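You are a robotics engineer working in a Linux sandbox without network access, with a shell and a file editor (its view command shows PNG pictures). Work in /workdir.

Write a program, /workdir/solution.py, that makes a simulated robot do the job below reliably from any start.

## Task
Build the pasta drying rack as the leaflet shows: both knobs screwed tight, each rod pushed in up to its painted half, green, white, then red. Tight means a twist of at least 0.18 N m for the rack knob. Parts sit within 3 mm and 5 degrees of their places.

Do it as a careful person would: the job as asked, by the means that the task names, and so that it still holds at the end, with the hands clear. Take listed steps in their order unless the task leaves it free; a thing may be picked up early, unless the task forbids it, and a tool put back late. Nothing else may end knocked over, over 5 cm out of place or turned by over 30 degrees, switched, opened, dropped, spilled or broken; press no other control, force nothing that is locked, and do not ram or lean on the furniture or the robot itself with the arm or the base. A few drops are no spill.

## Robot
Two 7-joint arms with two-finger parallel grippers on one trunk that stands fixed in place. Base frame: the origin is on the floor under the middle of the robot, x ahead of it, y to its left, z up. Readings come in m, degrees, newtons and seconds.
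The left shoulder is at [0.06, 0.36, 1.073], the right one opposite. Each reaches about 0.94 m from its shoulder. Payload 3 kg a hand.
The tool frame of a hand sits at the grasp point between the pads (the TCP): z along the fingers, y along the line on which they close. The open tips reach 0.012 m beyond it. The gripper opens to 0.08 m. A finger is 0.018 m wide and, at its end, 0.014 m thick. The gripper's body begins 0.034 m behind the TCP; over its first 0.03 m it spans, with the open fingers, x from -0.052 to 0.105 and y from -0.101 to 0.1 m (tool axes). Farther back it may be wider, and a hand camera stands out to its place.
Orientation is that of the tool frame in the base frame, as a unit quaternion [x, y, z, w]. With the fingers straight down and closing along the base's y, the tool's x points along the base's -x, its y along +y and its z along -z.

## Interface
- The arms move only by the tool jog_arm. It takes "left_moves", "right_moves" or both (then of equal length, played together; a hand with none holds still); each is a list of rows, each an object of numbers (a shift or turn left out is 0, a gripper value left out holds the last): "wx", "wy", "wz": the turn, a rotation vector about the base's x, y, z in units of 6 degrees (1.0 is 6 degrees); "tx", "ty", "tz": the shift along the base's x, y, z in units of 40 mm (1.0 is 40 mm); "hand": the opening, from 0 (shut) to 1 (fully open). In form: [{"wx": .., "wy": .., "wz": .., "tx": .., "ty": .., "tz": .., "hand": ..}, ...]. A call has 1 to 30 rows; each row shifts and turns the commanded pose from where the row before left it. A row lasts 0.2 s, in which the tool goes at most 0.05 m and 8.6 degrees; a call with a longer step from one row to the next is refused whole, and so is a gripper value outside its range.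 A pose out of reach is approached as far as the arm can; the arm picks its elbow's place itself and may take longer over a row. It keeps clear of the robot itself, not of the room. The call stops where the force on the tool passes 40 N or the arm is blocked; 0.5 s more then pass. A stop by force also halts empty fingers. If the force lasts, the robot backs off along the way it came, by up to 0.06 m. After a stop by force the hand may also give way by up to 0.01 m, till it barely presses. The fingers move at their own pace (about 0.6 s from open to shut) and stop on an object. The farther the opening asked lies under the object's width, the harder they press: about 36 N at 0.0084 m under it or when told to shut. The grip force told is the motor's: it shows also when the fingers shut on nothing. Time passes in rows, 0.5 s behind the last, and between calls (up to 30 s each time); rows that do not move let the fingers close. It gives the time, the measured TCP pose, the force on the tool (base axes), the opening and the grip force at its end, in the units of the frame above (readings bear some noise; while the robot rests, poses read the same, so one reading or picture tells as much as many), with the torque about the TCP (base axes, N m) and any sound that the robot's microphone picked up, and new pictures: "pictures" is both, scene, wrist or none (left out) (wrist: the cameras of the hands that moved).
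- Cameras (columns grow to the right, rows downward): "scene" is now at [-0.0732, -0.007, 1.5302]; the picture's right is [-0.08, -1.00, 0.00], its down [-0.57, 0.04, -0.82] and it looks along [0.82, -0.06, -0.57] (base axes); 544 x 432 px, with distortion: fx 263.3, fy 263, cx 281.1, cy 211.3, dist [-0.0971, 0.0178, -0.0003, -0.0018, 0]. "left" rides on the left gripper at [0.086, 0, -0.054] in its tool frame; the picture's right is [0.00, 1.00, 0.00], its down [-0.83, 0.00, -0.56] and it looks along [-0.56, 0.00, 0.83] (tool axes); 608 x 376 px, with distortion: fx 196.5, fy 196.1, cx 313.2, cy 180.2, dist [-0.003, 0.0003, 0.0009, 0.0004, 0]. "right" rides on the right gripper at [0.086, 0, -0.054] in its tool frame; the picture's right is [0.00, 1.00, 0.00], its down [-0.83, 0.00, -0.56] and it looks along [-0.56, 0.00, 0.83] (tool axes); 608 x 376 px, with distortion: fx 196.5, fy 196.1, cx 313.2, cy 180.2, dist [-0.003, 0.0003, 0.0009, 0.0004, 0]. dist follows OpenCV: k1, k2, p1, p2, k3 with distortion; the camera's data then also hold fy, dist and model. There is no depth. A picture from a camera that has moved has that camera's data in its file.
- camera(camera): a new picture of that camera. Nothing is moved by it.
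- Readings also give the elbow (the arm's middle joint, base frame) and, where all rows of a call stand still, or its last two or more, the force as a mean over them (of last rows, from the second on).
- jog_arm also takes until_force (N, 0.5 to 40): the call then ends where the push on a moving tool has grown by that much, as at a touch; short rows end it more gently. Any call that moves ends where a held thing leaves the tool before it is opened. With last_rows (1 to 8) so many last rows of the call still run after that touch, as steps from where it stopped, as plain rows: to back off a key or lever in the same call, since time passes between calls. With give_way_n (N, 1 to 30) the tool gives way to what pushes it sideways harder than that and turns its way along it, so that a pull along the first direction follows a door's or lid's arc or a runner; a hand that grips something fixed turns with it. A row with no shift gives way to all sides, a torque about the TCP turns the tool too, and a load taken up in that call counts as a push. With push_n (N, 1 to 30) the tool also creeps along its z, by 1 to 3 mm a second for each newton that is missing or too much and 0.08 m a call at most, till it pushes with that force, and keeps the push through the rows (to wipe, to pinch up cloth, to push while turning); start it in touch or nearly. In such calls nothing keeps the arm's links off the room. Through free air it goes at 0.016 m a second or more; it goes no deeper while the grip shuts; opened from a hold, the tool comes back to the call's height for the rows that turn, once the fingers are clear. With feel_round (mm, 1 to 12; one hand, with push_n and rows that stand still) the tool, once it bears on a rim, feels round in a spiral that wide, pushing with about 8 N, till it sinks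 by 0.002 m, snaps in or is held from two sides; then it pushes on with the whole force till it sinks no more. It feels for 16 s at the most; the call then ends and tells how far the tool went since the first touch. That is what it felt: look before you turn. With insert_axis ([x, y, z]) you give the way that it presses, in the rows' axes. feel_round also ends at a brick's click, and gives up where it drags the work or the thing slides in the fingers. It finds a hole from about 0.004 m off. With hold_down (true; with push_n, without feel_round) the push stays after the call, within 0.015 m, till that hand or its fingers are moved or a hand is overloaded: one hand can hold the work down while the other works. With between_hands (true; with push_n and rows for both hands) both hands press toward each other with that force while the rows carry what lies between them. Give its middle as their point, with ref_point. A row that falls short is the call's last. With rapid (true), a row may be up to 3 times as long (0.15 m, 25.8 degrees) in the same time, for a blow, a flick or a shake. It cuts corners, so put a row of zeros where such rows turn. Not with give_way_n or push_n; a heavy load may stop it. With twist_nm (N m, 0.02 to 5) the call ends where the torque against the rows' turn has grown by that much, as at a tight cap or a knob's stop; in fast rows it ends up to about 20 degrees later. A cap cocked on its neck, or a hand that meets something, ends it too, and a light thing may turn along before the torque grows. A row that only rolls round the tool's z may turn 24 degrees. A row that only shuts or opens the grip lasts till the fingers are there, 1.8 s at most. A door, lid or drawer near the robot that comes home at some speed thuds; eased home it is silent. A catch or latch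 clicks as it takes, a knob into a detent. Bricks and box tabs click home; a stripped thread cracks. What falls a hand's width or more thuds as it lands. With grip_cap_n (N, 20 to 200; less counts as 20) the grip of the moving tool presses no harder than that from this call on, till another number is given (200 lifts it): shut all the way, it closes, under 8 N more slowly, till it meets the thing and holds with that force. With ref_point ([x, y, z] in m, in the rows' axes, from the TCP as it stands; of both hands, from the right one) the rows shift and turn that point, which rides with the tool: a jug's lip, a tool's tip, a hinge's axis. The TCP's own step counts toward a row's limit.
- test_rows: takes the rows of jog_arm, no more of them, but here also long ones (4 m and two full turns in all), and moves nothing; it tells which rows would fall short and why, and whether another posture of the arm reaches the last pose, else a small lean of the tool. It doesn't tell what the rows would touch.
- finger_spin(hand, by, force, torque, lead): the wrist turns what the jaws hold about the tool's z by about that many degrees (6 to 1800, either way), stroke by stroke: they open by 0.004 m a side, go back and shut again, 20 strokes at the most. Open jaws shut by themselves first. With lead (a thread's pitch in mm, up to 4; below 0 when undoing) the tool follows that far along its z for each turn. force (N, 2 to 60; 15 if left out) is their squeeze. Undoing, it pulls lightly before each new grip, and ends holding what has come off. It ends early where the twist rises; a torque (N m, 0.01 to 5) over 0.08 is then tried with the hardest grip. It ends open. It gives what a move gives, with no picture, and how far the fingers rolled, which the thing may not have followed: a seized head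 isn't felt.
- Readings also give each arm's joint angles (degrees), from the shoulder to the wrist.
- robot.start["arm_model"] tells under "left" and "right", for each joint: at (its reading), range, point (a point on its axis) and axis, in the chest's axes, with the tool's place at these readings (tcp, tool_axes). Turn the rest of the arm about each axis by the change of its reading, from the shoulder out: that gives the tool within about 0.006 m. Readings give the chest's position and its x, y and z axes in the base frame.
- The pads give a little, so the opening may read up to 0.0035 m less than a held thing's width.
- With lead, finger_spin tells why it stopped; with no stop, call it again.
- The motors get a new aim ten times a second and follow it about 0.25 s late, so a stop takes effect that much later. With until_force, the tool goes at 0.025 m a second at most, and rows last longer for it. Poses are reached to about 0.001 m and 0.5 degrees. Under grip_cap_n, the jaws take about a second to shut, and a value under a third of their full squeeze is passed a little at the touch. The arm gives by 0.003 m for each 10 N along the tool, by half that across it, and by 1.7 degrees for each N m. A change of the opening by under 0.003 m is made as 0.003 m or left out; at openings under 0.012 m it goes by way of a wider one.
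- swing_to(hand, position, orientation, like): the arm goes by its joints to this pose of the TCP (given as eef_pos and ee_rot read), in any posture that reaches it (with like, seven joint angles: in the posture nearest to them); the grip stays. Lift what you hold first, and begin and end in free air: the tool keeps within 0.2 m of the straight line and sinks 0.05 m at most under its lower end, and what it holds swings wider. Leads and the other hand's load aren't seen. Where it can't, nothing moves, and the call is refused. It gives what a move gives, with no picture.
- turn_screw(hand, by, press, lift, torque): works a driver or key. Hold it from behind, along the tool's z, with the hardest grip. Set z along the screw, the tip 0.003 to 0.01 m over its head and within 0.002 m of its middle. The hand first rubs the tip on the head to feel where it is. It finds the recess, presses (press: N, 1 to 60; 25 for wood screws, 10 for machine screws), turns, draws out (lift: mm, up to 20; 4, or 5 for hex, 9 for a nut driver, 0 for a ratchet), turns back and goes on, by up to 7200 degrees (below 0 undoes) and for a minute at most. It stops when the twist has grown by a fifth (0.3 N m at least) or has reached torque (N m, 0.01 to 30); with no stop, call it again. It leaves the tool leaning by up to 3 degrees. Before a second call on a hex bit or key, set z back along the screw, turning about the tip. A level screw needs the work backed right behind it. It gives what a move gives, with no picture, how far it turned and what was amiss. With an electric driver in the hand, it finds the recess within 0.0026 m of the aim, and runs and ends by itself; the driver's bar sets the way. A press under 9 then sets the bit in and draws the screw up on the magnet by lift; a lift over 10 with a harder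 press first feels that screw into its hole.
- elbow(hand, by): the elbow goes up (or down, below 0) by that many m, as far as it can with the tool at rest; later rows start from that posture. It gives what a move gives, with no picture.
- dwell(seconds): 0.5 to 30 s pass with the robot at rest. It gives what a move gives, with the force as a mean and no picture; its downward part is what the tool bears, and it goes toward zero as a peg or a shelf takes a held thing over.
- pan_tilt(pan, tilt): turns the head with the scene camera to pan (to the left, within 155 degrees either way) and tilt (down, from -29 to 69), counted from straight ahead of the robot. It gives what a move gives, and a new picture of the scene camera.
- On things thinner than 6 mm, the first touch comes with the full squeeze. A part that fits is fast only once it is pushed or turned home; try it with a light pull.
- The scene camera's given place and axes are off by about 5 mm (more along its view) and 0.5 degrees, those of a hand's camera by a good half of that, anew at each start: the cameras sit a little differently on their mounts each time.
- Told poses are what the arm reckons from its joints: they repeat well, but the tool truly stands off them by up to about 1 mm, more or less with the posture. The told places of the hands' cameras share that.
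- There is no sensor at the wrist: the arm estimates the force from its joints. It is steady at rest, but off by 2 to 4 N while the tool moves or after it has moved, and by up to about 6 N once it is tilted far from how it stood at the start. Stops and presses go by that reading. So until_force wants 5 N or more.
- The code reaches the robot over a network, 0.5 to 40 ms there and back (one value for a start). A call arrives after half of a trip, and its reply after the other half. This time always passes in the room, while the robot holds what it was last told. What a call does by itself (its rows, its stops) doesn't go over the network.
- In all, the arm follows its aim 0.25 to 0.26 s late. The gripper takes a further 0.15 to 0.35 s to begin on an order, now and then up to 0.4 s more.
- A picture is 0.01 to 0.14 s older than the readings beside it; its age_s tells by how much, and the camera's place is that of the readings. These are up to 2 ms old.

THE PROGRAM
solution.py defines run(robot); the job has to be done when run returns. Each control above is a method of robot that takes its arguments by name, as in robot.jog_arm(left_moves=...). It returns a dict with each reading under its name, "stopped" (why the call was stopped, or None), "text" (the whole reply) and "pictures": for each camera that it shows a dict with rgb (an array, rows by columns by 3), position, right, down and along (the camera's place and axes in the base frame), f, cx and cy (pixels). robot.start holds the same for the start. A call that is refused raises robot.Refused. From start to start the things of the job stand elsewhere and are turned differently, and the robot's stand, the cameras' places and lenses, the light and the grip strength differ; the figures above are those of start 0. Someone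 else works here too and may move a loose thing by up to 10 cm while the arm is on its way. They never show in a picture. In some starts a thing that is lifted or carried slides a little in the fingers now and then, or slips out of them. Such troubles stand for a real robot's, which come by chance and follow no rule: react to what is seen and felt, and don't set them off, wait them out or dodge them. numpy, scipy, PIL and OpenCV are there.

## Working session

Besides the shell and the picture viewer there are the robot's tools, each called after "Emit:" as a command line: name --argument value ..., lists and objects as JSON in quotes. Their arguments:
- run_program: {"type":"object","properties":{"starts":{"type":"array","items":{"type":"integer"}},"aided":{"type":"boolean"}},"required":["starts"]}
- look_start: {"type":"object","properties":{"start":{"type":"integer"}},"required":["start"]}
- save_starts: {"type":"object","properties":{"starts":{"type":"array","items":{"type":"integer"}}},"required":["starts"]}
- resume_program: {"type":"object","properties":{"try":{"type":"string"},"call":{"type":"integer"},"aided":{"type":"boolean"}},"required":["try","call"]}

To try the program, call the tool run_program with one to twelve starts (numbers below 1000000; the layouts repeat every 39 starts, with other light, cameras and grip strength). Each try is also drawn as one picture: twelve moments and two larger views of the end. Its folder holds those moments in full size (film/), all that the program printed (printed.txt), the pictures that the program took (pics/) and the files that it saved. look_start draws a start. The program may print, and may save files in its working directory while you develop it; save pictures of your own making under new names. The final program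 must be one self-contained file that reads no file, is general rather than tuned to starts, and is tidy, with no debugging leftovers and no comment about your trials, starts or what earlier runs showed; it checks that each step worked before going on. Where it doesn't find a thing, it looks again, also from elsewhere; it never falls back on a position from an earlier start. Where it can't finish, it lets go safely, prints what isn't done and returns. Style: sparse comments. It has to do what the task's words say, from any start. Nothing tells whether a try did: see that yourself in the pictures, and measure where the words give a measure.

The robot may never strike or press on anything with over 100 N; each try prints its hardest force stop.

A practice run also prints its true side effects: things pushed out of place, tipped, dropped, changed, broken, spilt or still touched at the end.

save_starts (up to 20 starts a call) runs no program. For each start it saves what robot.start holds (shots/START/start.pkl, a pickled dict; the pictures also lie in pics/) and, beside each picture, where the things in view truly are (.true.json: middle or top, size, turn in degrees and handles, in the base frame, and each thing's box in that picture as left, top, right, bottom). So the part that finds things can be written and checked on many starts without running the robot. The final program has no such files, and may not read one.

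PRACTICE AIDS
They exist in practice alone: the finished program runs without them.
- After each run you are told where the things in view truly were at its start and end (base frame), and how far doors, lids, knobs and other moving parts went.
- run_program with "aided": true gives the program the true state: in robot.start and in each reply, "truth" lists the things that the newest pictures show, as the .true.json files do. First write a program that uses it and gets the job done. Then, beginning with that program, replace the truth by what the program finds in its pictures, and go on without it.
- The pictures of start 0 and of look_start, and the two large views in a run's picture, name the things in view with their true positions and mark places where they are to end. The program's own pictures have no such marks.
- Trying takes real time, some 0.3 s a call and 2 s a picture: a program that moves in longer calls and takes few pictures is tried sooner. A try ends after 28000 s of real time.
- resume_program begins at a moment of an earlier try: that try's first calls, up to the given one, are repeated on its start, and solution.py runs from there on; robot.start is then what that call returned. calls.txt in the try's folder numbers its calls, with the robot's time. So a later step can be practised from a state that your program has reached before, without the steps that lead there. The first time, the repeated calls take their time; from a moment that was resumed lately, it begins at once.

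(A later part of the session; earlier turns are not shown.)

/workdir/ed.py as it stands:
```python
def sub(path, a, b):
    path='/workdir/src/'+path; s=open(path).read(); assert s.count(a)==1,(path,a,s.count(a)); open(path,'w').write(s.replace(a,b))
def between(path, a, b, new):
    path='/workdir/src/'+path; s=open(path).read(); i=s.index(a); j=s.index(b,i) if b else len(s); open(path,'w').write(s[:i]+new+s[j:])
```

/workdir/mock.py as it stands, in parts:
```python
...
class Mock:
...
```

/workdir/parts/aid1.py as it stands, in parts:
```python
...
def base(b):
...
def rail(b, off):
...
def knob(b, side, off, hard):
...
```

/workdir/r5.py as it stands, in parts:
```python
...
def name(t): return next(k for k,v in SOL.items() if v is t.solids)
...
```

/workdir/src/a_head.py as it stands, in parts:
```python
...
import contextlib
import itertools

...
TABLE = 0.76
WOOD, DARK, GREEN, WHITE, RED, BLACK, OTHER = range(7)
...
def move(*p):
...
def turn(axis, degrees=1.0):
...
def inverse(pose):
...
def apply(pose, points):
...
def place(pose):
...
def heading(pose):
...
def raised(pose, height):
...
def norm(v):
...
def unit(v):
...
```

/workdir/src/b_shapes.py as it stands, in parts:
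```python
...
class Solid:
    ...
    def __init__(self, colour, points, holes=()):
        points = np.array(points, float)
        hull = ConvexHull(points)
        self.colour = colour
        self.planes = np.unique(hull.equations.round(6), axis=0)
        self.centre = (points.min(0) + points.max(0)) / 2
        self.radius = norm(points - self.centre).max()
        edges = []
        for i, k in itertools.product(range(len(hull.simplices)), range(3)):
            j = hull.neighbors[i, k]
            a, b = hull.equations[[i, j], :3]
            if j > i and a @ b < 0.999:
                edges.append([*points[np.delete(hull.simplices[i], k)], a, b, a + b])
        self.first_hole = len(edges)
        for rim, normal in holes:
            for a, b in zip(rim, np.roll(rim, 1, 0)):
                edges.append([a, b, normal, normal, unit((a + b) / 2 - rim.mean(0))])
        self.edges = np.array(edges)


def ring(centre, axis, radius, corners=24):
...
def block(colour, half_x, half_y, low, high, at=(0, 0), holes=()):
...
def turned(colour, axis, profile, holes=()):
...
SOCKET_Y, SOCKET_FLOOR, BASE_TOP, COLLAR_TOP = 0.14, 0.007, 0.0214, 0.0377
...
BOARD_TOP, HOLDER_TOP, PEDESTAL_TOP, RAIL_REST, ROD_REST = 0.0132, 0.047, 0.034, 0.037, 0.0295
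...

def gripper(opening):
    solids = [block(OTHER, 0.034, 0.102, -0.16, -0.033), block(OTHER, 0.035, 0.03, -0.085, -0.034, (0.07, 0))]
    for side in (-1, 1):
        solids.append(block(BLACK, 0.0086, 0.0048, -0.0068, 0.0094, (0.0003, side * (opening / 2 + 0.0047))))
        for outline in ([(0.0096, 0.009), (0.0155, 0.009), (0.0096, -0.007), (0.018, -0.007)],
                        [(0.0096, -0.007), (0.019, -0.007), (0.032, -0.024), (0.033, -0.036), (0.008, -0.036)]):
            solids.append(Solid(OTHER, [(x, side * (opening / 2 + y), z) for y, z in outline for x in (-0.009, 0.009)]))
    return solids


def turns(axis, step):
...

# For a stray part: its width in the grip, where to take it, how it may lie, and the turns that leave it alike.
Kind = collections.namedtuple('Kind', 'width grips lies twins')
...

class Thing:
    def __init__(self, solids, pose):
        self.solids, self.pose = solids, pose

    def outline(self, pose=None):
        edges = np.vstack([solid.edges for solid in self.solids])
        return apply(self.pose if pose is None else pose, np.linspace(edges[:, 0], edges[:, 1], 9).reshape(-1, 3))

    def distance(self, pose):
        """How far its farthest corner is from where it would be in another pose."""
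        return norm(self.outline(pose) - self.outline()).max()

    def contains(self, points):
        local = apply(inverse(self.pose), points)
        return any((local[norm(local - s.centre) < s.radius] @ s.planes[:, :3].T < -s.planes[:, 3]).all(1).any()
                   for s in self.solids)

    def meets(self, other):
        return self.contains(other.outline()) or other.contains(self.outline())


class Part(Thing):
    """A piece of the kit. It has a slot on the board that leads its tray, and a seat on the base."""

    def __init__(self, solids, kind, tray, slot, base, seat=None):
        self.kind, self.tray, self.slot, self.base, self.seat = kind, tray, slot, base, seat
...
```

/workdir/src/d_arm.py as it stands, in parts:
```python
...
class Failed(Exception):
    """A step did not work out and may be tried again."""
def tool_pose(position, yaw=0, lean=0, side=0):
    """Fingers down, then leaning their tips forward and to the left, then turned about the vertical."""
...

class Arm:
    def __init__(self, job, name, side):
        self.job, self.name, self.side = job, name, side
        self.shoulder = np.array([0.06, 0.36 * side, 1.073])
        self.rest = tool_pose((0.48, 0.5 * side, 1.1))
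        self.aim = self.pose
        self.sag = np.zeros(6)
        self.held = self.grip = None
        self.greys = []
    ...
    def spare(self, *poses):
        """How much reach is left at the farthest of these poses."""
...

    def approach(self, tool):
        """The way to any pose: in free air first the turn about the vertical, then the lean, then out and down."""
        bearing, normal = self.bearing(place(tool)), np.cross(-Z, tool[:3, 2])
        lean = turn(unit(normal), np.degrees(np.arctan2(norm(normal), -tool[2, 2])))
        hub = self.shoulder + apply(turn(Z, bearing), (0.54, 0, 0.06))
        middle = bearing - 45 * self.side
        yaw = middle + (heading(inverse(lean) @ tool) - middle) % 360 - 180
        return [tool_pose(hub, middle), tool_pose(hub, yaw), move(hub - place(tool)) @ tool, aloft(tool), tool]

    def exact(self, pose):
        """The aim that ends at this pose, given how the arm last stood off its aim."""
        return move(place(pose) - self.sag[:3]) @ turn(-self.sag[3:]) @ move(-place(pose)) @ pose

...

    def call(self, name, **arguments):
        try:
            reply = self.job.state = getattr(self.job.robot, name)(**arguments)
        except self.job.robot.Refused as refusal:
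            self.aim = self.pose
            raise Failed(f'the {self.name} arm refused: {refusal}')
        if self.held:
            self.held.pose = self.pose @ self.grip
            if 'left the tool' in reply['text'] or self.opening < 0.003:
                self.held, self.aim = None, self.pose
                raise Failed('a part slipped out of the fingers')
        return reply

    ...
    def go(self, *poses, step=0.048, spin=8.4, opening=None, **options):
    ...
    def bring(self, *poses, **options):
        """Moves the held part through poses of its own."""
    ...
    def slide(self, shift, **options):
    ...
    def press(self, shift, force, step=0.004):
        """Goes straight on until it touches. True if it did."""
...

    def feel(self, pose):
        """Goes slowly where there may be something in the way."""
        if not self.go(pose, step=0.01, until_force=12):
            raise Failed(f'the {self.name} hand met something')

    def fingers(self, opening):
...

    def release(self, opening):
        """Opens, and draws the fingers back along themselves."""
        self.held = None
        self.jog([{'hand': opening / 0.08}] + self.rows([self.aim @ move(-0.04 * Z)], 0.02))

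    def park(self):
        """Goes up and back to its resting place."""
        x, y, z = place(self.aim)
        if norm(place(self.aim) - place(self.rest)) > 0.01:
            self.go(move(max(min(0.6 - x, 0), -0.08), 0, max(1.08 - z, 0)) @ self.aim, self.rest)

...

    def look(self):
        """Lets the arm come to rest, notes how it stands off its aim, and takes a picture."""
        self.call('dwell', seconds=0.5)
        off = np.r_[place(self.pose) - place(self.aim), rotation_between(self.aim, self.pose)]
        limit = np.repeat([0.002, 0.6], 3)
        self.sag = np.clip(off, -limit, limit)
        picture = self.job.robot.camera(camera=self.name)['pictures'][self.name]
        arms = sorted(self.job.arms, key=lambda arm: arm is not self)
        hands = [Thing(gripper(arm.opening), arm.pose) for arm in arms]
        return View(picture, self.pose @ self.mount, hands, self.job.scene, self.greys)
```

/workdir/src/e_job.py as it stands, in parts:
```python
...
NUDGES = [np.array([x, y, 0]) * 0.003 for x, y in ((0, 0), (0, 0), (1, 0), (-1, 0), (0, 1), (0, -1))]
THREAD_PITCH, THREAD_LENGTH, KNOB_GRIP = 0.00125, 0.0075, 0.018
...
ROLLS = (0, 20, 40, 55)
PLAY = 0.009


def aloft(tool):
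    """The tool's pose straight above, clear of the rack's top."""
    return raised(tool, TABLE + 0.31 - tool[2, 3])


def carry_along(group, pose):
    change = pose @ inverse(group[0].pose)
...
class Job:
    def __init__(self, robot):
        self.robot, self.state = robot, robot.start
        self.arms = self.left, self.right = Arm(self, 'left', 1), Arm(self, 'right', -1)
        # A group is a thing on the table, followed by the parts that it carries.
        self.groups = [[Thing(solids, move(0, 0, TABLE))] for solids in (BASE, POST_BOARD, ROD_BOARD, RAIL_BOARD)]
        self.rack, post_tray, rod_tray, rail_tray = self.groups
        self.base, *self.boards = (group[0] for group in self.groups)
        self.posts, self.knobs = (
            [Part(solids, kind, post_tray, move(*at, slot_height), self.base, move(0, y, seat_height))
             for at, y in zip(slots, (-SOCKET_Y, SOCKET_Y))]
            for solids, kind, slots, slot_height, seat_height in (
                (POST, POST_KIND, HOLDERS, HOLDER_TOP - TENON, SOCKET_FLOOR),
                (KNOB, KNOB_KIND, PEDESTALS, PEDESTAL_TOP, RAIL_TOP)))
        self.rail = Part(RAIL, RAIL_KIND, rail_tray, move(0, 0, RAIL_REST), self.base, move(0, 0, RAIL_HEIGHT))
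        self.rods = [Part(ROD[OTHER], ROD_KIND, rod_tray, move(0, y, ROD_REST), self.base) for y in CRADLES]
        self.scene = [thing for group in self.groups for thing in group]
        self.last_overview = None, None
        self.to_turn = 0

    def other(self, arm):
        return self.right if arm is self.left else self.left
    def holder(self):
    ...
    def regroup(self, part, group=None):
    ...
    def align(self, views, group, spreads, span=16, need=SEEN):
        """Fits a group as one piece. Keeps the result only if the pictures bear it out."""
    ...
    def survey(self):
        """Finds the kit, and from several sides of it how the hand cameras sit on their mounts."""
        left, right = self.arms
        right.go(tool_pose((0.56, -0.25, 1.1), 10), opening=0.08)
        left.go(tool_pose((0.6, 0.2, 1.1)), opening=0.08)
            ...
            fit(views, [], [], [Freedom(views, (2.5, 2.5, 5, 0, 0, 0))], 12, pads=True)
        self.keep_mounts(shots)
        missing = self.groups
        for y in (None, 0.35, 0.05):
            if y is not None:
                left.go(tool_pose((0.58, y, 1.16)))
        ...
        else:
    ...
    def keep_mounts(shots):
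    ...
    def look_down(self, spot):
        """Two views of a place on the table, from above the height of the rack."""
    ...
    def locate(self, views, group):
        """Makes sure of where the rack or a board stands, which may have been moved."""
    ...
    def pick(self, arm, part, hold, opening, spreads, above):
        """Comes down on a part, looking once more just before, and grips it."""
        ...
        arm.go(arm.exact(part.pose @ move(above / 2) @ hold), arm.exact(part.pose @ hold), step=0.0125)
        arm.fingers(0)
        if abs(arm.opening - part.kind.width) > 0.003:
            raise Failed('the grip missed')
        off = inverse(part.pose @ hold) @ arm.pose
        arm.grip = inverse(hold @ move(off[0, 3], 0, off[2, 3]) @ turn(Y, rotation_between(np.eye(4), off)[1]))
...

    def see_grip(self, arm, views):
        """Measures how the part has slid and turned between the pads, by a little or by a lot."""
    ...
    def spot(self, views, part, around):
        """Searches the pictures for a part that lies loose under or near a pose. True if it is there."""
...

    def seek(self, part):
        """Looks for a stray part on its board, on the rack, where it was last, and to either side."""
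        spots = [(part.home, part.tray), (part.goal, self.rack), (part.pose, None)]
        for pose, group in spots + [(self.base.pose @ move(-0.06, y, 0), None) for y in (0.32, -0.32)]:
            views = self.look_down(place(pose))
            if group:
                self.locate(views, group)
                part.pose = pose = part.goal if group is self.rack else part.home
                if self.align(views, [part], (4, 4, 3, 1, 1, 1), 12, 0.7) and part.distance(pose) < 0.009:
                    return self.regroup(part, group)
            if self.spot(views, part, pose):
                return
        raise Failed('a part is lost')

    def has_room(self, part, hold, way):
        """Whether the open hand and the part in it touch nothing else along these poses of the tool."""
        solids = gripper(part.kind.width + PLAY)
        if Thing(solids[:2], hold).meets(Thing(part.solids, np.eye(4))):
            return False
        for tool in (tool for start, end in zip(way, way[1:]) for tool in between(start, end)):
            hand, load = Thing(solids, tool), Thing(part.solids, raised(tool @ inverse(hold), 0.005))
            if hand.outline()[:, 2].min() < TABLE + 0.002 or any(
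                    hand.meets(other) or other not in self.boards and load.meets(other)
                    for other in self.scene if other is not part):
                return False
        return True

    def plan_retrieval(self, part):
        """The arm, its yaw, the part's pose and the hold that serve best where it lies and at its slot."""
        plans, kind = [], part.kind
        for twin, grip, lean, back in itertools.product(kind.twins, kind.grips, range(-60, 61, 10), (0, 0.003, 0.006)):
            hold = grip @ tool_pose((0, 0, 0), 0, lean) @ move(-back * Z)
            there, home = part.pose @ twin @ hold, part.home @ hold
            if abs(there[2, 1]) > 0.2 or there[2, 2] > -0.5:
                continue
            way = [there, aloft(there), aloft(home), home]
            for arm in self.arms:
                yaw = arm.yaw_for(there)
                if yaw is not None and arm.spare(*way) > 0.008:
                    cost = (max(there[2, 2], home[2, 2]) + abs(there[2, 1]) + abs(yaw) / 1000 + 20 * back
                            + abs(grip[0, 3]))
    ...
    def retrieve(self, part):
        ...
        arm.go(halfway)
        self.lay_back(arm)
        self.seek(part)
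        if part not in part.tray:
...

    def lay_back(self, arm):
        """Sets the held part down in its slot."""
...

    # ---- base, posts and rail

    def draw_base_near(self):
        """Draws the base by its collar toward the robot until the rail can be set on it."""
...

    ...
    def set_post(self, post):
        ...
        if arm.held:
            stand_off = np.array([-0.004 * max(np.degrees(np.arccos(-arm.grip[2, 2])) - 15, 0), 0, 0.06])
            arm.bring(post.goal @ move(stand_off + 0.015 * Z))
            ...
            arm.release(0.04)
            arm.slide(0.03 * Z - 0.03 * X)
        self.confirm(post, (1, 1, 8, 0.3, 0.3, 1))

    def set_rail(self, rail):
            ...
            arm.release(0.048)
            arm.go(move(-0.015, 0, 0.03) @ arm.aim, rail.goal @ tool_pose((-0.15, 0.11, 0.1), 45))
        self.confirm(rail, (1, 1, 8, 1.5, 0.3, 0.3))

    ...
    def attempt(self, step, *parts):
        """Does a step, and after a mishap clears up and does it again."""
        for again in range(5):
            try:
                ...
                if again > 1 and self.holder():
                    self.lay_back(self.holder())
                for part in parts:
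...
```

```bash
cd /workdir && export OMP_NUM_THREADS=1 && python3 - <<'E'
from ed import *
between('b_shapes.py',"# For a stray part: its width","class Thing:",
'''# For a stray part: the points to take it by, how it may lie, and the turns that leave it alike.
Kind = collections.namedtuple('Kind', 'grips lies twins')
ON_SIDE = turn(Y, 90)
POST_KIND = Kind([0.14 * Z, 0.09 * Z, 0.208 * Z], [move(-0.1, 0, 0.0115) @ ON_SIDE, move(0, 0, 0)], turns(Z, 90))
RAIL_KIND = Kind([0.0175 * Y, -0.0525 * Y], [move(0, 0, 0.015), move(0, 0, 0.013) @ ON_SIDE],
                 [a @ b for a in turns(Z, 180) for b in turns(Y, 180)])
KNOB_KIND = Kind([0.014 * Z], [move(0, 0, 0), move(-0.013, 0, 0.016) @ ON_SIDE, move(0, 0, 0.0265) @ turn(Y, 180)],
                 turns(Z, 15))
ROD_KIND = Kind([x * X for x in (-0.03, 0.015, -0.06, 0.05, -0.085, 0.08, -0.107, 0.107)], [move(0, 0, 0.007)],
                turns(X, 15))


''')
sub('b_shapes.py','''    def meets(self, other):
        return self.contains(other.outline()) or other.contains(self.outline())
''','''    def meets(self, other):
        return self.contains(other.outline()) or other.contains(self.outline())

    def width(self, hold):
        """How wide it is between the pads, with the tool at this pose in its own frame."""
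        solid = min(self.solids, key=lambda solid: (solid.planes @ hold[:, 3]).max())
        return np.ptp(solid.edges[:, :2] @ hold[:3, 1])
''')
sub('d_arm.py','''    def call(self, name, **arguments):''','''    def can_go(self, poses):
        aim, rows = self.aim, self.rows(poses, 1, 180)
        self.aim = aim
        return 'every row is in reach' in self.job.robot.test_rows(**{self.name + '_moves': rows})['text']

    def call(self, name, **arguments):''')
between('d_arm.py',"    def park(self):","    def look(self):",
'''    def unwind(self):
        """Turns the tool back in free air if it points far from its usual way."""
        if self.aim[2, 2] > -0.55 or abs(heading(self.aim)) < 60:
            self.go(*self.approach(self.aim)[3::-1])

    def park(self):
        """Goes up and back to its resting place, and takes up its plain posture."""
        self.unwind()
        x, y, z = place(self.aim)
        if norm(place(self.aim) - place(self.rest)) > 0.01:
            self.go(move(max(min(0.6 - x, 0), -0.08), 0, max(1.08 - z, 0)) @ self.aim, self.rest)
        self.straighten()

    def straighten(self):
        angles = self.job.state[self.name + '_joint angles']
        if max(abs(angles[2]), abs(angles[4])) > 45 and self.pose[0, 3] < 0.63 and self.pose[2, 3] > 1.05:
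            self.call('swing_to', hand=self.name, position=place(self.rest).tolist(), like=[0, -20, 0, 135, 0, 60, 0],
                      orientation=Rotation.from_matrix(self.rest[:3, :3]).as_quat().tolist())
            self.aim = self.pose

    def withdraw(self):
        """Backs out of whatever it was at, and parks."""
        if not self.held:
            self.fingers(min(self.opening + 0.008, 0.08))
            way = -0.04 * self.aim[:3, 2]
        elif self.held.kind is ROD_KIND:
            way = -0.13 * self.held.pose[:3, 0] * (self.aim[0, 3] > 0.6)
        else:
            way = 0.07 * Z
        for motion in (lambda: self.slide(way, step=0.02), self.park, self.straighten):
            with contextlib.suppress(Failed):
                motion()

''')
sub('d_arm.py','''class Arm:''','''def aloft(tool):
    """The tool's pose straight above, clear of the rack's top."""
    return raised(tool, TABLE + 0.31 - tool[2, 3])


class Arm:''')
sub('e_job.py','''def aloft(tool):
    """The tool's pose straight above, clear of the rack's top."""
    return raised(tool, TABLE + 0.31 - tool[2, 3])


''','')
sub('e_job.py',"""PLAY = 0.009
""","""PLAY = 0.008
SIDES = [turn(Y, tip) @ turn(Z, yaw) for tip in (0, -90) for yaw in (0, 90, -90, 180)]
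FREE_SPOTS = [move(*at, 0) @ turn(Z, yaw) for at in ((-0.12, 0.53), (-0.235, 0)) for yaw in (170, 90)]
""")
sub('e_job.py',"""        self.to_turn = 0

""","""        self.to_turn, self.free_spots = 0, []

""")
sub('e_job.py',"""        self.keep_mounts(shots)
        right.park()
""","""        self.keep_mounts(shots)
        self.free_spots = [move(place(self.base.pose)) @ spot for spot in FREE_SPOTS]
        right.park()
""")
sub('e_job.py',"""        arm.fingers(0)
        if abs(arm.opening - part.kind.width) > 0.003:
            raise Failed('the grip missed')
""","""        arm.shut_on(part.width(hold))
""")
sub('e_job.py',"""            arm.fingers(0)
            if abs(arm.opening - 0.039) > 0.004:
                raise Failed('the grip missed the collar')
""","""            arm.shut_on(self.base.width(hold))
""")
sub('e_job.py',"""            arm.fingers(0)
            if abs(arm.opening - knob.kind.width) > 0.003:
                raise Failed('the grip missed the knob')
""","""            arm.shut_on(knob.width(move(KNOB_GRIP * Z)))
""")
sub('d_arm.py','''    def release(self, opening):''','''    def shut_on(self, width):
        self.fingers(0)
        if not -0.0035 < self.opening - width < 0.0025:
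            raise Failed('the grip missed')

    def release(self, opening):''')
between('e_job.py',"    def seek(self, part):","    # ---- base, posts and rail",
'''    def seek(self, part):
        """Looks for a stray part in its slot, in its seat, where it was last, and to either side."""
        last = part.pose
        spots = [(part.home, part.tray), (part.goal, self.rack), (last, None)]
        spots.sort(key=lambda spot: norm(place(spot[0] - last)[:2]) if spot[1] else 0.15)
        for pose, group in spots + [(self.base.pose @ move(-0.06, y, 0), None) for y in (0.32, -0.32)]:
            views = self.look_down(place(pose))
            if group:
                self.locate(views, group)
                part.pose = pose = part.goal if group is self.rack else part.home
                if self.align(views, [part], (4, 4, 3, 1, 1, 1), 12, 0.7) and part.distance(pose) < 0.009:
                    return self.regroup(part, group)
            if self.spot(views, part, pose):
                return
        raise Failed('a part is lost')

    def has_room(self, arm, part, pose, hold):
        """Whether the arm gets to a part in this pose, with neither hand nor part touching anything else."""
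        way = arm.approach(pose @ hold)
        if way[-1][2, 2] > 0.05 or arm.spare(*way) < 0.008:
            return False
        solids = gripper(part.width(hold) + PLAY)
        if Thing(solids, hold).meets(Thing(part.solids, np.eye(4))):
            return False
        for tool in between(way[4], way[3]) + between(way[3], way[2]):
            hand, load = Thing(solids, tool), Thing(part.solids, raised(tool @ inverse(hold), 0.005))
            if hand.outline()[:, 2].min() < TABLE + 0.002 or any(
                    hand.meets(other) or other is not part.tray[0] and load.meets(other)
                    for other in self.scene if other is not part):
                return False
        return arm.can_go(way)

    def resting_places(self, part):
        return [part.home] + [spot @ lie for lie in part.kind.lies for spot in self.free_spots]

    def plan_retrieval(self, part):
        """The arm, the part's pose, the hold and the place to take it to, which is None for its seat."""
        def awkward(tool):
            return tool[2, 2] + 0.03 * tool[0, 0]

        kind, takes = part.kind, []
        for (rank, grip), side, lean, back in itertools.product(
                enumerate(kind.grips), SIDES, range(-60, 61, 10), (0, 0.003, 0.006)):
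            hold = move(grip) @ side @ tool_pose((0, 0, 0), 0, lean) @ move(-back * Z)
            for pose in (part.pose @ twin for twin in kind.twins if part.width(hold) < 0.04):
                tool = pose @ hold
                if abs(tool[2, 1]) < 0.2 and tool[2, 2] < -0.45:
                    cost = awkward(tool) + abs(tool[2, 1]) + 20 * back + 0.03 * rank
                    takes += [(cost, arm, pose, hold) for arm in self.arms]
        goes_on = kind is POST_KIND or kind is RAIL_KIND
        for target in [None] * goes_on + self.resting_places(part):
            end = part.goal if target is None else target
            for take in sorted(takes, key=lambda take: take[0] + 0.25 * awkward(end @ take[3])):
                _, arm, pose, hold = take
                if (target is not None or arm is self.left) and self.has_room(arm, part, end, hold):
                    if self.has_room(arm, part, pose, hold):
                        return arm, pose, hold, target
        raise Failed('a part lies where it cannot be taken')

    def retrieve(self, part):
        """Finds a stray part, and takes it on toward its seat or back to its slot, if need be by way of a free spot."""
        for _ in range(4):
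            self.seek(part)
            if part in part.tray + self.rack:
                return
            arm, part.pose, hold, target = self.plan_retrieval(part)
            self.other(arm).park()
            way, opening = arm.approach(part.pose @ hold), part.width(hold) + PLAY
            arm.go(*way[:4], opening=opening)
            arm.feel(raised(way[4], 0.05))
            self.pick(arm, part, hold, opening, (2, 2, 2, 1, 1, 1), 0.05 * part.pose[2, :3])
            arm.feel(way[3])
            arm.go(*way[2::-1])
            if target is None:
                arm.go(*arm.approach(part.goal @ hold)[:3])
                return
            self.lay_down(arm, target)
        raise Failed('a part does not stay in its slot')

    def lay_down(self, arm, target=None):
        """Sets the held part down, in its slot if the hold allows it."""
        part, hold = arm.held, inverse(arm.grip)
        if target is None:
            target = next((p for p in self.resting_places(part) if self.has_room(arm, part, p, hold)), part.home)
        in_slot = np.allclose(target, part.home)
        self.other(arm).park()
        arm.go(*arm.approach(target @ hold)[:4])
        arm.feel(raised(target, 0.055) @ hold)
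        with contextlib.suppress(Failed):
            views = [arm.look()]
            if in_slot:
                self.locate(views, part.tray)
                target = part.home
            self.see_grip(arm, views)
        for nudge in NUDGES[1:] + [2 * nudge for nudge in NUDGES[2:]]:
            arm.bring(raised(part.pose, 0.005), move(nudge) @ raised(target, 0.04), step=0.01)
            arm.press(-0.043 * Z, 6)
            if part.pose[2, 3] - target[2, 3] < 0.02:
                break
        arm.release(arm.opening + PLAY)
        arm.park()

''')
sub('e_job.py',"-0.004 * max(np.degrees(np.arccos(-arm.grip[2, 2])) - 15, 0)","-0.004 * np.clip(np.degrees(np.arccos(-arm.grip[2, 2])) - 15, 0, 21)")
sub('e_job.py',"""            arm.slide(0.03 * Z - 0.03 * X)
""","""            arm.slide(0.03 * Z - 0.03 * X)
            arm.unwind()
""")
sub('e_job.py',"""            arm.go(move(-0.015, 0, 0.03) @ arm.aim, rail.goal @ tool_pose((-0.15, 0.11, 0.1), 45))
""","""            arm.slide(0.03 * Z - 0.015 * X)
            arm.unwind()
            arm.go(rail.goal @ tool_pose((-0.15, 0.11, 0.1), 45))
""")
sub('e_job.py',"self.lay_back(self.holder())","self.lay_down(self.holder())")
sub('e_job.py',"self.lay_back(arm)\n                arm.park()","self.lay_down(arm)\n                arm.park()")
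sub('e_job.py',"for again in range(5):","for again in range(6):")
E
grep -n "lay_back\|kind.width\|yaw_for" src/*.py; ./mk.sh; cat r5.py; sed -n 50,200p mock.py
```

```text
1425 solution.py
from d6 import *
import pickle
class R:
    class Refused(Exception): pass
    def __init__(s,i): s.start=pickle.load(open(f'shots/{i}/start.pkl','rb'))
def name(t): return next(k for k,v in SOL.items() if v is t.solids)
def job_at(run,n):
    j=Job(R(int(run.split('start')[1])%39)); p=snap(run,n)
    for t,(k,P) in zip(j.scene,p['scene']): t.pose=P; t.solids=SOL[k]
    for r in j.rods: r.seat=move(0,0,RAIL_HEIGHT)
    return j,p
TRUE = dict(post='rack post', rail='rack rail', knob='rack knob', green='green drying rod', white='white drying rod', red='red drying rod')
if __name__=='__main__':
  for run in sys.argv[1:]:
    S=[n for n in numbers(run) if 'look_down' in snap(run,n)['tag']]
    j,p=job_at(run,S[0]); part=max([t for t in j.scene if isinstance(t,Part)],key=lambda t:t.distance(t.home)); j.regroup(part)
    for a,b in list(zip(S[::2],S[1::2]))[:3]:
        V=[view_of(run,snap(run,n)) for n in (a,b)]; t0=time.time()
        j.locate(V,part.tray); around=part.home
        ok=j.spot(V,part,around); c=apply(part.pose,Z*dict(post=0.1145,knob=0.0135).get(name(part),0))
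        T=min([t for t in snap(run,b)['truth'] if t['name']==TRUE[name(part)]],key=lambda t:norm(c-t['centre']))
        print(run,a,name(part),ok,'err',((c-T['centre'])*1000).round(0),'tilt',T['tilt'],round(np.degrees(np.arccos(part.pose[2,2 if name(part) in('post','knob','rail') else 0]))),'%.1fs'%(time.time()-t0),end=' ')
        if ok:
            t0=time.time()
            try: arm,yaw,pose,hold=j.plan_retrieval(part); print('plan',arm.name,place(hold).round(3),'lean',round(np.degrees(np.arccos(-hold[2,2]))),'yaw',round(yaw),'%.1fs'%(time.time()-t0))
            except Failed as e: print('NO PLAN','%.1fs'%(time.time()-t0))
            break
        print()
            if s.job.rods[0].solids is ROD[OTHER]: continue
            B=apply(P,BODY); F=apply(P,fingers(s.st[h+'_opening']))
            if B[:,2].min()<TABLE+.012: s.warn((w,'table'),B[:,2].min()-TABLE)
            o='left' if h=='right' else 'right'
            dd=norm(B[::7,None]-apply(s.P[o],BODY[::7])).min()
            if dd<0.05: s.warn((w,'other hand'),dd)
            H=None
            if arm.held: H=apply(P@arm.grip,np.vstack([np.linspace(q.edges[:,0],q.edges[:,1],8).reshape(-1,3) for q in arm.held.solids]))
            for t in s.job.scene:
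                if t is arm.held: continue
                x=dist(t,B)
                if x<0.008: s.warn((w,'body',label(t)),x)
                x=dist(t,F)
                if x<0.002 and dist(t,place(P)[None])>0.003: s.warn((w,'finger',label(t)),x)
                if H is not None:
                    x=dist(t,H)
                    if x<0.006: s.warn((w,'held '+label(arm.held),label(t)),x)
        s.st=dict(s.st); s.st[h+'_eef_pos']=place(s.P[h]); s.st[h+'_ee_rot']=Rotation.from_matrix(s.P[h][:3,:3]).as_quat(); s.st['stopped']=stop; s.st['text']=stop or ''
        return s.st
def look(self): self.job.robot.pics+=1; self.job.robot.t+=1; return None
def mfit(views,things,scene,freedoms,*a,**k):
    if len(things)==1 and things[0].solids is KNOB and freedoms[0].spreads[2]==0.004 and freedoms[0].spreads[3]==0:
        k=things[0]; k.n=getattr(k,'n',0)+1; k.pose=raised(k.pose,THREAD_LENGTH/2*(1 if k.n==1 else -1))
    return 1.0
def mfind(self,views,g,*a):
    T=self.robot.T; rail=T['rail'][0].pose
    if g[0].solids is BASE: p=move(rail[0,3]+.138,rail[1,3],TABLE)
    elif g[0].solids is RAIL_BOARD: p=move(rail[0,3],rail[1,3],TABLE)
    elif g[0].solids is POST_BOARD: p=raised(min(T['post'],key=lambda t:t.pose[0,3]).pose,0)@move(-HOLDERS[0][0],-HOLDERS[0][1],0); p[2,3]=TABLE
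    else: p=sorted(T['white'],key=lambda t:t.pose[1,3])[1].pose.copy(); p=level(p); p[2,3]=TABLE
    carry_along(g,p); return True
def mread(self,views):
    for r,c in zip(self.rods,(WHITE,GREEN,RED,WHITE,RED,GREEN,WHITE)): r.solids=ROD[c]
    self.rods.sort(key=lambda rod: (ROD_ORDER.index(rod.solids[0].colour), -rod.pose[1, 3]))
    for hole,rod in enumerate(self.rods): rod.seat=move(0,(3-hole)*HOLE_PITCH,RAIL_HEIGHT)
G=Job.survey.__globals__; G['fit']=mfit; Arm.look=look; Job.find=mfind; Job.read_rods=mread; Job.keep_mounts=staticmethod(lambda s:None); Freedom.shift=lambda s,x:None
if __name__=='__main__':
    ALL=collections.defaultdict(list)
    for i in map(int,sys.argv[1:]):
        m=Mock(i); j=Job(m); m.job=j; j.build(); print('%d: %ds %dc %dp;'%(i,m.t,m.n,m.pics),end=' ',flush=True)
        for k,v in m.W.items(): ALL[k].append((round(v*1000),i))
    print()
    for k,v in sorted(ALL.items()): print(*k,len(v),sorted(v)[:3])
```

```bash
cd /workdir && export OMP_NUM_THREADS=1 && grep -h "draw_base_near.* o3[0-9]\.\|pick/pick.* o[0-9]*\.[0-9]" runs/021_start126/log.txt | sed -E 's/.* (o[0-9.]+) .*/\1/' | tr '\n' ' '; grep -h "stroke\|set_knob" runs/021_start126/log.txt | sed -E 's/.* (o[0-9.]+) .*/\1/' | grep ^o | sort | uniq -c | tr '\n' ' '; cat > m2.py <<'E'
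from mock import *
Mock.test_rows=lambda s,**k:{'text':'every row is in reach'}
rng=np.random.default_rng(int(sys.argv[3]) if len(sys.argv)>3 else 0)
what=sys.argv[1]; res=collections.Counter()
for trial in range(int(sys.argv[2])):
    i=int(rng.integers(39)); m=Mock(i); j=Job(m); m.job=j
    for k in ('left','right'): m.st[k+'_joint angles']=[0]*7
    j.survey(); j.draw_base_near()
    order=j.posts+[j.rail]+j.knobs+j.rods
    part=rng.choice(dict(post=j.posts,rail=[j.rail],knob=j.knobs,rod=j.rods)[what])
    for p in order[:order.index(part)]: p.pose=p.goal; j.regroup(p,j.rack)
    j.regroup(part)
    while True:
        f=rng.random(); c=place(part.home)*(1-f)+place(part.goal)*f+rng.normal(size=3)*.05; c[0]-=0.05*rng.random()
        li=int(rng.integers(2)) if what in('rail',) else (0 if what!='knob' else int(rng.random()<.75)); ok=False
        yaw=rng.uniform(0,360) if what in('post','knob') else rng.normal()*30
        for fl in (0,BOARD_TOP,BASE_TOP,0.03,0.04,0.052):
            part.pose=move(c[0],c[1],TABLE+fl+.001)@turn(Z,yaw)@part.kind.lies[li]
            if not any(part.meets(o) for o in j.scene if o is not part): ok=True; break
        if ok and (fl<0.025 or what!='knob'): break
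    out=f'{i} lie{li} at{(c[:2]-place(j.base.pose)[:2]).round(2)} fl{fl} yaw{yaw:.0f}:'; r='loop'
    for _ in range(3):
        t0=time.time()
        try: arm,pose,hold,target=j.plan_retrieval(part)
        except Failed: out+=' NO %.0fs'%(time.time()-t0); r='no'; break
        end=part.goal if target is None else target
        dest='seat' if target is None else 'home' if np.allclose(target,part.home) else 'spot'
        tl=lambda T:'%.0f%s'%(np.degrees(np.arccos(np.clip(-T[2,2],-1,1))),'u' if T[2,0]>.05 else 'd' if T[2,0]<-.05 else '')
        out+=f' {arm.name[0]} {tl(pose@hold)}->{dest} {tl(end@hold)} {time.time()-t0:.0f}s;'
        if dest!='spot': r='ok%d'%_; break
        part.pose=target
    res[r]+=1; print(out)
print(res)
E
python3 m2.py post 12; python3 m2.py knob 14
```

```text
o40.0 o40.0 o7.5 o40.5 o40.5 o7.3 o48.3 o48.3 o26.0 o56.0 o56.0 o31.0 o56.0 o56.0 o30.7 o22.7 o22.7 o14.3 o23.2 o23.2 o14.3 o23.2 o23.2 o14.0 o23.2 o23.2 o14.3 o23.2 o23.2 o14.3 o23.2 o23.2 o14.3 o23.2 o23.2 o14.3      32 o30.7      29 o31.0      11 o31.2      20 o31.5       1 o47.5      24 o47.8      17 o48.0       5 o48.3       6 o48.5       2 o56.0       1 o80.0 33 lie0 at[-0.02  0.24] fl0.052 yaw218: l 10d->home 80u 2s;
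37 lie0 at[-0.11  0.17] fl0.052 yaw12: l 10u->home 80d 2s;
29 lie0 at[-0.06  0.23] fl0.0132 yaw10: l 20u->spot 20u 56s; l 0->home 90u 2s;
0 lie0 at[-0.06  0.04] fl0.052 yaw353: l 0->home 90u 7s;
14 lie0 at[-0.09  0.17] fl0.052 yaw189: l 10d->home 80u 2s;
14 lie0 at[-0.08  0.11] fl0.0214 yaw116: l 10d->home 80u 3s;
28 lie0 at[-0.01  0.21] fl0.0214 yaw30: l 10d->spot 10d 48s; l 10d->spot 10d 46s; l 10d->spot 10d 50s;
14 lie0 at[-0.08  0.17] fl0.052 yaw54: l 10u->home 80d 2s;
33 lie0 at[-0.09 -0.09] fl0.052 yaw33: l 10d->home 80u 5s;
24 lie0 at[-0.05  0.31] fl0.052 yaw38: l 0->home 90d 3s;
19 lie0 at[-0.    0.12] fl0.04 yaw342: l 0->home 90u 9s;
0 lie0 at[ 0.06 -0.03] fl0.0214 yaw264: NO 234s
Counter({'ok0': 9, 'ok1': 1, 'loop': 1, 'no': 1})
Still running in the background as job /tmp/bash_jobs.1000/a61c759a69a2 (pid 3701).
```

```bash
cd /workdir && kill -- -$(cat /tmp/bash_jobs.1000/a61c759a69a2/pid); export OMP_NUM_THREADS=1 && python3 - <<'E'
from ed import *
sub('b_shapes.py',"""        self.edges = np.array(edges)
""","""        self.edges = np.array(edges)
        self.outline = np.vstack([np.linspace(a, b, int(norm(b - a) / 0.012) + 2) for a, b in self.edges[:, :2]])
""")
sub('b_shapes.py',"""        edges = np.vstack([solid.edges for solid in self.solids])
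        return apply(self.pose if pose is None else pose, np.linspace(edges[:, 0], edges[:, 1], 9).reshape(-1, 3))
""","""        return apply(self.pose if pose is None else pose, np.vstack([solid.outline for solid in self.solids]))
""")
sub('b_shapes.py',"def gripper(opening):","@functools.cache\ndef gripper(opening):")
sub('a_head.py',"import itertools","import functools\nimport itertools")
between('b_shapes.py',"    def meets(self, other):","    def width(",
'''    def meets(self, *others):
        mine = self.outline()
        return self.contains(np.vstack([other.outline() for other in others])) or any(
            other.contains(mine) for other in others)

''')
between('e_job.py',"    def has_room(self","    def resting_places",
'''    def is_clear(self, part, hold, tool):
        """Whether the open hand, and the part in it, touch nothing else at this pose of the tool."""
        hand = Thing(gripper(round(part.width(hold) + PLAY, 3)), tool)
        load = Thing(part.solids, tool @ inverse(hold))
        if hand.outline()[:, 2].min() < TABLE + 0.002 or hand.meets(load, *(set(self.scene) - {part})):
            return False
        load.pose = raised(load.pose, 0.005)
        return not load.meets(*(set(self.scene) - {part, part.tray[0]}))

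    def gets_to(self, arm, part, hold, pose):
        """Whether the arm has a free way to the part in this pose."""
        way = arm.approach(pose @ hold)
        return (way[4][2, 2] < 0.05 and arm.spare(*way) > 0.008
                and all(self.is_clear(part, hold, tool) for tool in between(way[4], way[3]) + between(way[3], way[2]))
                and arm.can_go(way))

''')
between('e_job.py',"        kind, takes = part.kind, []","    def retrieve(",
'''        @functools.cache
        def can_take(index):
            return self.gets_to(takes[index][0], part, *takes[index][1:3])

        kind, takes = part.kind, []
        for (rank, grip), side, lean, back in itertools.product(
                enumerate(kind.grips), SIDES, range(-60, 61, 10), (0, 0.003, 0.006)):
            hold = move(grip) @ side @ tool_pose((0, 0, 0), 0, lean) @ move(-back * Z)
            for pose in (part.pose @ twin for twin in kind.twins if part.width(hold) < 0.04):
                tool = pose @ hold
                if abs(tool[2, 1]) < 0.2 and tool[2, 2] < -0.45 and self.is_clear(part, hold, tool):
                    cost = awkward(tool) + abs(tool[2, 1]) + 20 * back + 0.03 * rank
                    takes += [(arm, hold, pose, cost) for arm in self.arms]
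        for target in [None] * (kind is POST_KIND or kind is RAIL_KIND) + self.resting_places(part):
            end = raised(part.goal, 0.04) if target is None else target
            for index in np.argsort([cost + 0.25 * awkward(end @ hold) for _, hold, _, cost in takes]):
                arm, hold, pose, _ = takes[index]
                if (target is not None or arm is self.left) and self.gets_to(arm, part, hold, end) and can_take(index):
                    return arm, pose, hold, target
        raise Failed('a part lies where it cannot be taken')

''')
sub('e_job.py',"self.has_room(arm, part, p, hold)","self.gets_to(arm, part, hold, p)")
E
timeout 280 python3 m2.py post 12 & timeout 280 python3 m2.py knob 14 > /tmp/k.txt; wait; cat /tmp/k.txt
```

```text
33 lie0 at[-0.02  0.24] fl0.052 yaw218: l 10d->seat 80u 2s;
37 lie0 at[-0.11  0.17] fl0.052 yaw12: l 10u->seat 80d 2s;
29 lie0 at[-0.06  0.23] fl0.0132 yaw10: l 20u->spot 20u 17s; l 0->seat 90u 1s;
0 lie0 at[-0.06  0.04] fl0.052 yaw353: l 0->seat 90d 3s;
14 lie0 at[-0.09  0.17] fl0.052 yaw189: l 10d->seat 80u 2s;
14 lie0 at[-0.08  0.11] fl0.0214 yaw116: l 10d->seat 80u 1s;
28 lie0 at[-0.01  0.21] fl0.0214 yaw30: l 10d->spot 10d 20s; l 10d->spot 10d 21s; l 10d->spot 10d 23s;
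14 lie0 at[-0.08  0.17] fl0.052 yaw54: l 10u->seat 80d 2s;
33 lie0 at[-0.09 -0.09] fl0.052 yaw33: l 10u->seat 80d 2s;
24 lie0 at[-0.05  0.31] fl0.052 yaw38: l 0->seat 90d 2s;
19 lie0 at[-0.    0.12] fl0.04 yaw342: l 0->seat 90d 3s;
0 lie0 at[ 0.06 -0.03] fl0.0214 yaw264: NO 76s
Counter({'ok0': 9, 'ok1': 1, 'loop': 1, 'no': 1})
33 lie1 at[-0.18  0.17] fl0.0132 yaw263: l 10d->home 80u 3s;
33 lie1 at[-0.04 -0.05] fl0.0214 yaw241: NO 54s
20 lie1 at[-0.09  0.15] fl0.0132 yaw248: l 0->spot 0 2s; l 10d->home 80u 3s;
27 lie1 at[-0.04  0.32] fl0.0132 yaw316: l 0->home 90u 2s;
3 lie1 at[-0.1  0.2] fl0 yaw146: NO 1s
38 lie1 at[-0.15  0.01] fl0.0132 yaw191: l 10d->home 80u 3s;
8 lie1 at[-0.15  0.15] fl0.0132 yaw334: l 10d->home 80u 3s;
26 lie1 at[-0.14  0.09] fl0.0132 yaw194: l 10d->home 80u 3s;
25 lie1 at[-0.05 -0.08] fl0.0214 yaw6: l 20d->spot 20d 7s; l 0->home 90u 3s;
3 lie1 at[-0.05  0.16] fl0.0214 yaw155: l 10d->home 80u 1s;
34 lie1 at[-0.07  0.12] fl0.0214 yaw104: l 10d->spot 10d 3s; l 10d->home 80u 3s;
31 lie0 at[-0.14  0.14] fl0.0132 yaw226: l 0->home 0 11s;
27 lie1 at[-0.03  0.1 ] fl0.0214 yaw328: NO 12s
36 lie1 at[-0.06 -0.15] fl0.0214 yaw235: l 50u->spot 10d 14s; l 10d->home 80u 3s;
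Counter({'ok0': 7, 'ok1': 4, 'no': 3})
```

```bash
cd /workdir && export OMP_NUM_THREADS=1 && python3 - <<'E'
from ed import *
between('d_arm.py',"    def approach(self, tool):","    def exact(self, pose):",
'''    def approach(self, tool):
        """The way to any pose: turning and then leaning the tool in free air, and from there coming down on it."""
        bearing, normal = self.bearing(place(tool)), np.cross(-Z, tool[:3, 2])
        lean = turn(unit(normal), np.degrees(np.arctan2(norm(normal), -tool[2, 2])))
        hub = self.shoulder + apply(turn(Z, bearing), (0.54, 0, 0.06))
        middle = bearing - 45 * self.side
        yaw = middle + (heading(inverse(lean) @ tool) - middle) % 360 - 180
        before = move(0.045 * Z - 0.1 * tool[:3, 2] * [1, 1, 0] * norm(normal)) @ tool
        return ([tool_pose(hub, middle), tool_pose(hub, yaw), move(hub - place(tool)) @ tool],
                [raised(before, TABLE + 0.31 - before[2, 3]), before, raised(tool, 0.045), tool])

''')
between('d_arm.py',"def aloft(tool):","class Arm:","")
sub('d_arm.py',"            self.go(*self.approach(self.aim)[3::-1])","""            turning, descent = self.approach(self.aim)
            self.go(descent[0], *turning[::-1])""")
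sub('d_arm.py','''    def feel(self, pose):''','''    def feel(self, *poses):''')
sub('d_arm.py',"self.go(pose, step=0.01, until_force=12)","self.go(*poses, step=0.01, until_force=12)")
between('e_job.py',"        way = arm.approach(pose @ hold)\n        return (way[4]","    def resting_places",
'''        turning, descent = arm.approach(pose @ hold)
        way = descent[::-1] + turning[-1:]
        return (way[0][2, 2] < 0.05 and arm.spare(*way) > 0.008
                and all(self.is_clear(part, hold, tool) for leg in zip(way, way[1:]) for tool in between(*leg))
                and arm.can_go(turning + descent))

''')
between('e_job.py',"            way, opening = arm.approach(part.pose @ hold)","            self.lay_down(arm, target)",
'''            turning, descent = arm.approach(part.pose @ hold)
            opening = part.width(hold) + PLAY
            arm.go(*turning, descent[0], opening=opening)
            arm.feel(*descent[1:3])
            self.pick(arm, part, hold, opening, (2, 2, 2, 1, 1, 1), 0.045 * part.pose[2, :3])
            arm.feel(*descent[2::-1])
            arm.go(*turning[::-1])
            if target is None:
                arm.go(*arm.approach(part.goal @ hold)[0])
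                return
''')
sub('e_job.py',"""        arm.go(*arm.approach(target @ hold)[:4])
        arm.feel(raised(target, 0.055) @ hold)
""","""        turning, descent = arm.approach(target @ hold)
        arm.go(*turning, descent[0])
        arm.feel(*descent[1:3])
""")
sub('e_job.py',"cost + 0.25 * awkward","cost + 0.35 * awkward")
sub('b_shapes.py',"""    solids = [block(OTHER, 0.034, 0.102, -0.16, -0.033), block(OTHER, 0.035, 0.03, -0.085, -0.034, (0.07, 0))]
""","""    solids = [block(OTHER, 0.034, 0.102, -0.16, -0.033), block(OTHER, 0.035, 0.03, -0.085, -0.034, (0.07, 0)),
              turned(OTHER, Z, [(-0.26, 0.052), (-0.055, 0.052)])]
""")
E
cat > /tmp/dbg.py <<'E'
import sys; sys.path.insert(0,'/workdir')
from mock import *
Mock.test_rows=lambda s,**k:{'text':'every row is in reach'}
m=Mock(28); j=Job(m); m.job=j
for k in ('left','right'): m.st[k+'_joint angles']=[0]*7
j.survey(); j.draw_base_near(); print(place(j.base.pose))
for part in j.posts:
  for yaw in (0,180):
    for lean in (-20,0,20):
        hold=move(0,0,.14)@turn(Y,-90)@turn(Z,yaw)@tool_pose((0,0,0),0,lean)
        t,d=j.left.approach(raised(part.goal,.04)@hold); way=d[::-1]+t[-1:]
        print(yaw,lean,round(way[0][2,2],2),round(j.left.spare(*way),3),[''.join('.x'[not j.is_clear(part,hold,T)] for T in between(*leg)) for leg in zip(way,way[1:])])
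E
python3 /tmp/dbg.py
```

```text
[0.85 0.18 0.76]
0 -20 -0.34 0.082 ['.....', '.......', '.......', '.................']
0 0 -0.0 0.082 ['.....', '........', '.......', '.................']
0 20 0.34 0.075 ['xxxxx', 'xxxxxxx', 'xxxxxxx', 'xxxxxxxxxxxxxxxxx']
180 -20 0.34 0.075 ['.....', '.......', '.......', '.................']
180 0 -0.0 0.082 ['.....', '........', '.......', '.................']
180 20 -0.34 0.082 ['xxxxx', 'xxxxxxx', 'xxxxxxx', 'xxxxxxxxxxxxxxxxx']
0 -20 -0.34 0.136 ['.....', '.......', '.......', '.............']
0 0 -0.0 0.133 ['.....', '........', '.......', '............']
0 20 0.34 0.14 ['xxxxx', 'xxxxxxx', 'xxxxxxx', 'xxxxxxxxxxxxx']
180 -20 0.34 0.14 ['.....', '.......', '.......', '.............']
180 0 -0.0 0.133 ['.....', '........', '.......', '............']
180 20 -0.34 0.136 ['xxxxx', 'xxxxxxx', 'xxxxxxx', 'xxxxxxxxxxxxx']
```

```bash
cd /workdir && export OMP_NUM_THREADS=1 && sed -i 's/((-0.12, 0.53), (-0.235, 0))/((-0.18, 0.53), (-0.235, 0))/' src/e_job.py && (timeout 500 python3 -u m2.py post 12; timeout 200 python3 -u m2.py rail 12) > /tmp/p.txt & cd /workdir; export OMP_NUM_THREADS=1; sleep 1; (timeout 300 python3 -u m2.py knob 14;  timeout 250 python3 -u m2.py rod 12) > /tmp/k.txt; wait; cat /tmp/p.txt /tmp/k.txt
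```

```text
33 lie0 at[-0.02  0.24] fl0.052 yaw218: l 10d->seat 80u 2s;
37 lie0 at[-0.11  0.17] fl0.052 yaw12: l 10u->seat 80d 2s;
29 lie0 at[-0.06  0.23] fl0.0132 yaw10: l 20u->spot 20u 24s; l 0->seat 90u 1s;
0 lie0 at[-0.06  0.04] fl0.052 yaw353: l 0->seat 90d 7s;
14 lie0 at[-0.09  0.17] fl0.052 yaw189: l 10d->seat 80u 2s;
14 lie0 at[-0.08  0.11] fl0.0214 yaw116: l 10d->seat 80u 1s;
28 lie0 at[-0.01  0.21] fl0.0214 yaw30: l 10d->spot 10d 23s; l 0->seat 90u 1s;
14 lie0 at[-0.08  0.17] fl0.052 yaw54: l 20u->seat 70d 2s;
33 lie0 at[-0.09 -0.09] fl0.052 yaw33: l 10u->seat 80d 4s;
24 lie0 at[-0.05  0.31] fl0.052 yaw38: l 10u->seat 80d 4s;
19 lie0 at[-0.    0.12] fl0.04 yaw342: l 0->seat 90d 6s;
0 lie0 at[ 0.06 -0.03] fl0.0214 yaw264: NO 101s
Counter({'ok0': 9, 'ok1': 2, 'no': 1})
33 lie1 at[-0.11  0.01] fl0.04 yaw39: l 0->seat 90 1s;
37 lie1 at[-0.17 -0.03] fl0.0132 yaw-7: l 0->seat 90 1s;
29 lie1 at[-0.16 -0.02] fl0.0132 yaw-4: l 0->seat 90 1s;
0 lie1 at[-0.04 -0.05] fl0.04 yaw6: l 10d->seat 90 3s;
28 lie1 at[-0.13 -0.01] fl0.0214 yaw45: l 0->seat 90 1s;
22 lie1 at[-0.03  0.01] fl0.0214 yaw54: l 0->seat 90 1s;
24 lie0 at[-0.06 -0.06] fl0.0214 yaw-35: NO 38s
36 lie0 at[-0.09 -0.01] fl0.0214 yaw19: l 0->home 0 1s;
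24 lie0 at[-0.04  0.05] fl0.0214 yaw17: l 0->home 0 1s;
36 lie1 at[-0.06  0.05] fl0.0214 yaw6: l 0->seat 90 1s;
8 lie1 at[-0.14 -0.06] fl0.0214 yaw39: l 0->seat 90 1s;
37 lie1 at[-0.07  0.08] fl0.0214 yaw7: l 0->seat 90 1s;
Counter({'ok0': 11, 'no': 1})
33 lie1 at[-0.18  0.17] fl0.0132 yaw263: l 20d->home 70u 4s;
33 lie1 at[-0.04 -0.05] fl0.0214 yaw241: l 60u->spot 0 13s; l 20d->home 70u 3s;
20 lie1 at[-0.09  0.15] fl0.0132 yaw248: l 0->spot 0 2s; l 20d->home 70u 3s;
27 lie1 at[-0.04  0.32] fl0.0132 yaw316: l 0->spot 0 4s; l 20d->home 70u 3s;
3 lie1 at[-0.1  0.2] fl0 yaw146: NO 1s
38 lie1 at[-0.15  0.01] fl0.0132 yaw191: l 20d->home 70u 4s;
8 lie1 at[-0.15  0.15] fl0.0132 yaw334: l 20d->home 70u 3s;
26 lie1 at[-0.14  0.09] fl0.0132 yaw194: l 20d->home 70u 4s;
25 lie1 at[-0.05 -0.08] fl0.0214 yaw6: l 20d->spot 20d 4s; l 20d->home 70u 3s;
3 lie1 at[-0.05  0.16] fl0.0214 yaw155: l 20d->home 70u 1s;
34 lie1 at[-0.07  0.12] fl0.0214 yaw104: l 60u->home 30d 2s;
31 lie0 at[-0.14  0.14] fl0.0132 yaw226: l 0->home 0 13s;
27 lie1 at[-0.03  0.1 ] fl0.0214 yaw328: NO 15s
36 lie1 at[-0.06 -0.15] fl0.0214 yaw235: l 30d->spot 0 6s; l 20d->home 70u 3s;
Counter({'ok0': 7, 'ok1': 5, 'no': 2})
33 lie0 at[-0.08 -0.32] fl0.04 yaw39: r 0->home 0 5s;
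37 lie0 at[-0.14 -0.2 ] fl0.0132 yaw-7: r 0->home 0 4s;
29 lie0 at[-0.12 -0.26] fl0.0132 yaw-4: r 0->home 0 4s;
0 lie0 at[-0.07  0.04] fl0.0214 yaw-28: NO 53s
14 lie0 at[-0.11 -0.18] fl0.0214 yaw6: r 0->home 0 5s;
14 lie0 at[-0.08 -0.05] fl0.0214 yaw45: l 40u->home 40u 58s;
28 lie0 at[-0.05 -0.3 ] fl0.04 yaw54: r 0->home 0 5s;
14 lie0 at[-0.09 -0.12] fl0.0214 yaw12: r 40u->home 40u 62s;
33 lie0 at[-0.09 -0.1 ] fl0.0214 yaw52: r 20d->home 20d 6s;
24 lie0 at[-0.07 -0.23] fl0.04 yaw-66: r 0->home 0 4s;
19 lie0 at[-0.01 -0.09] fl0.0214 yaw-20: NO 40s
```

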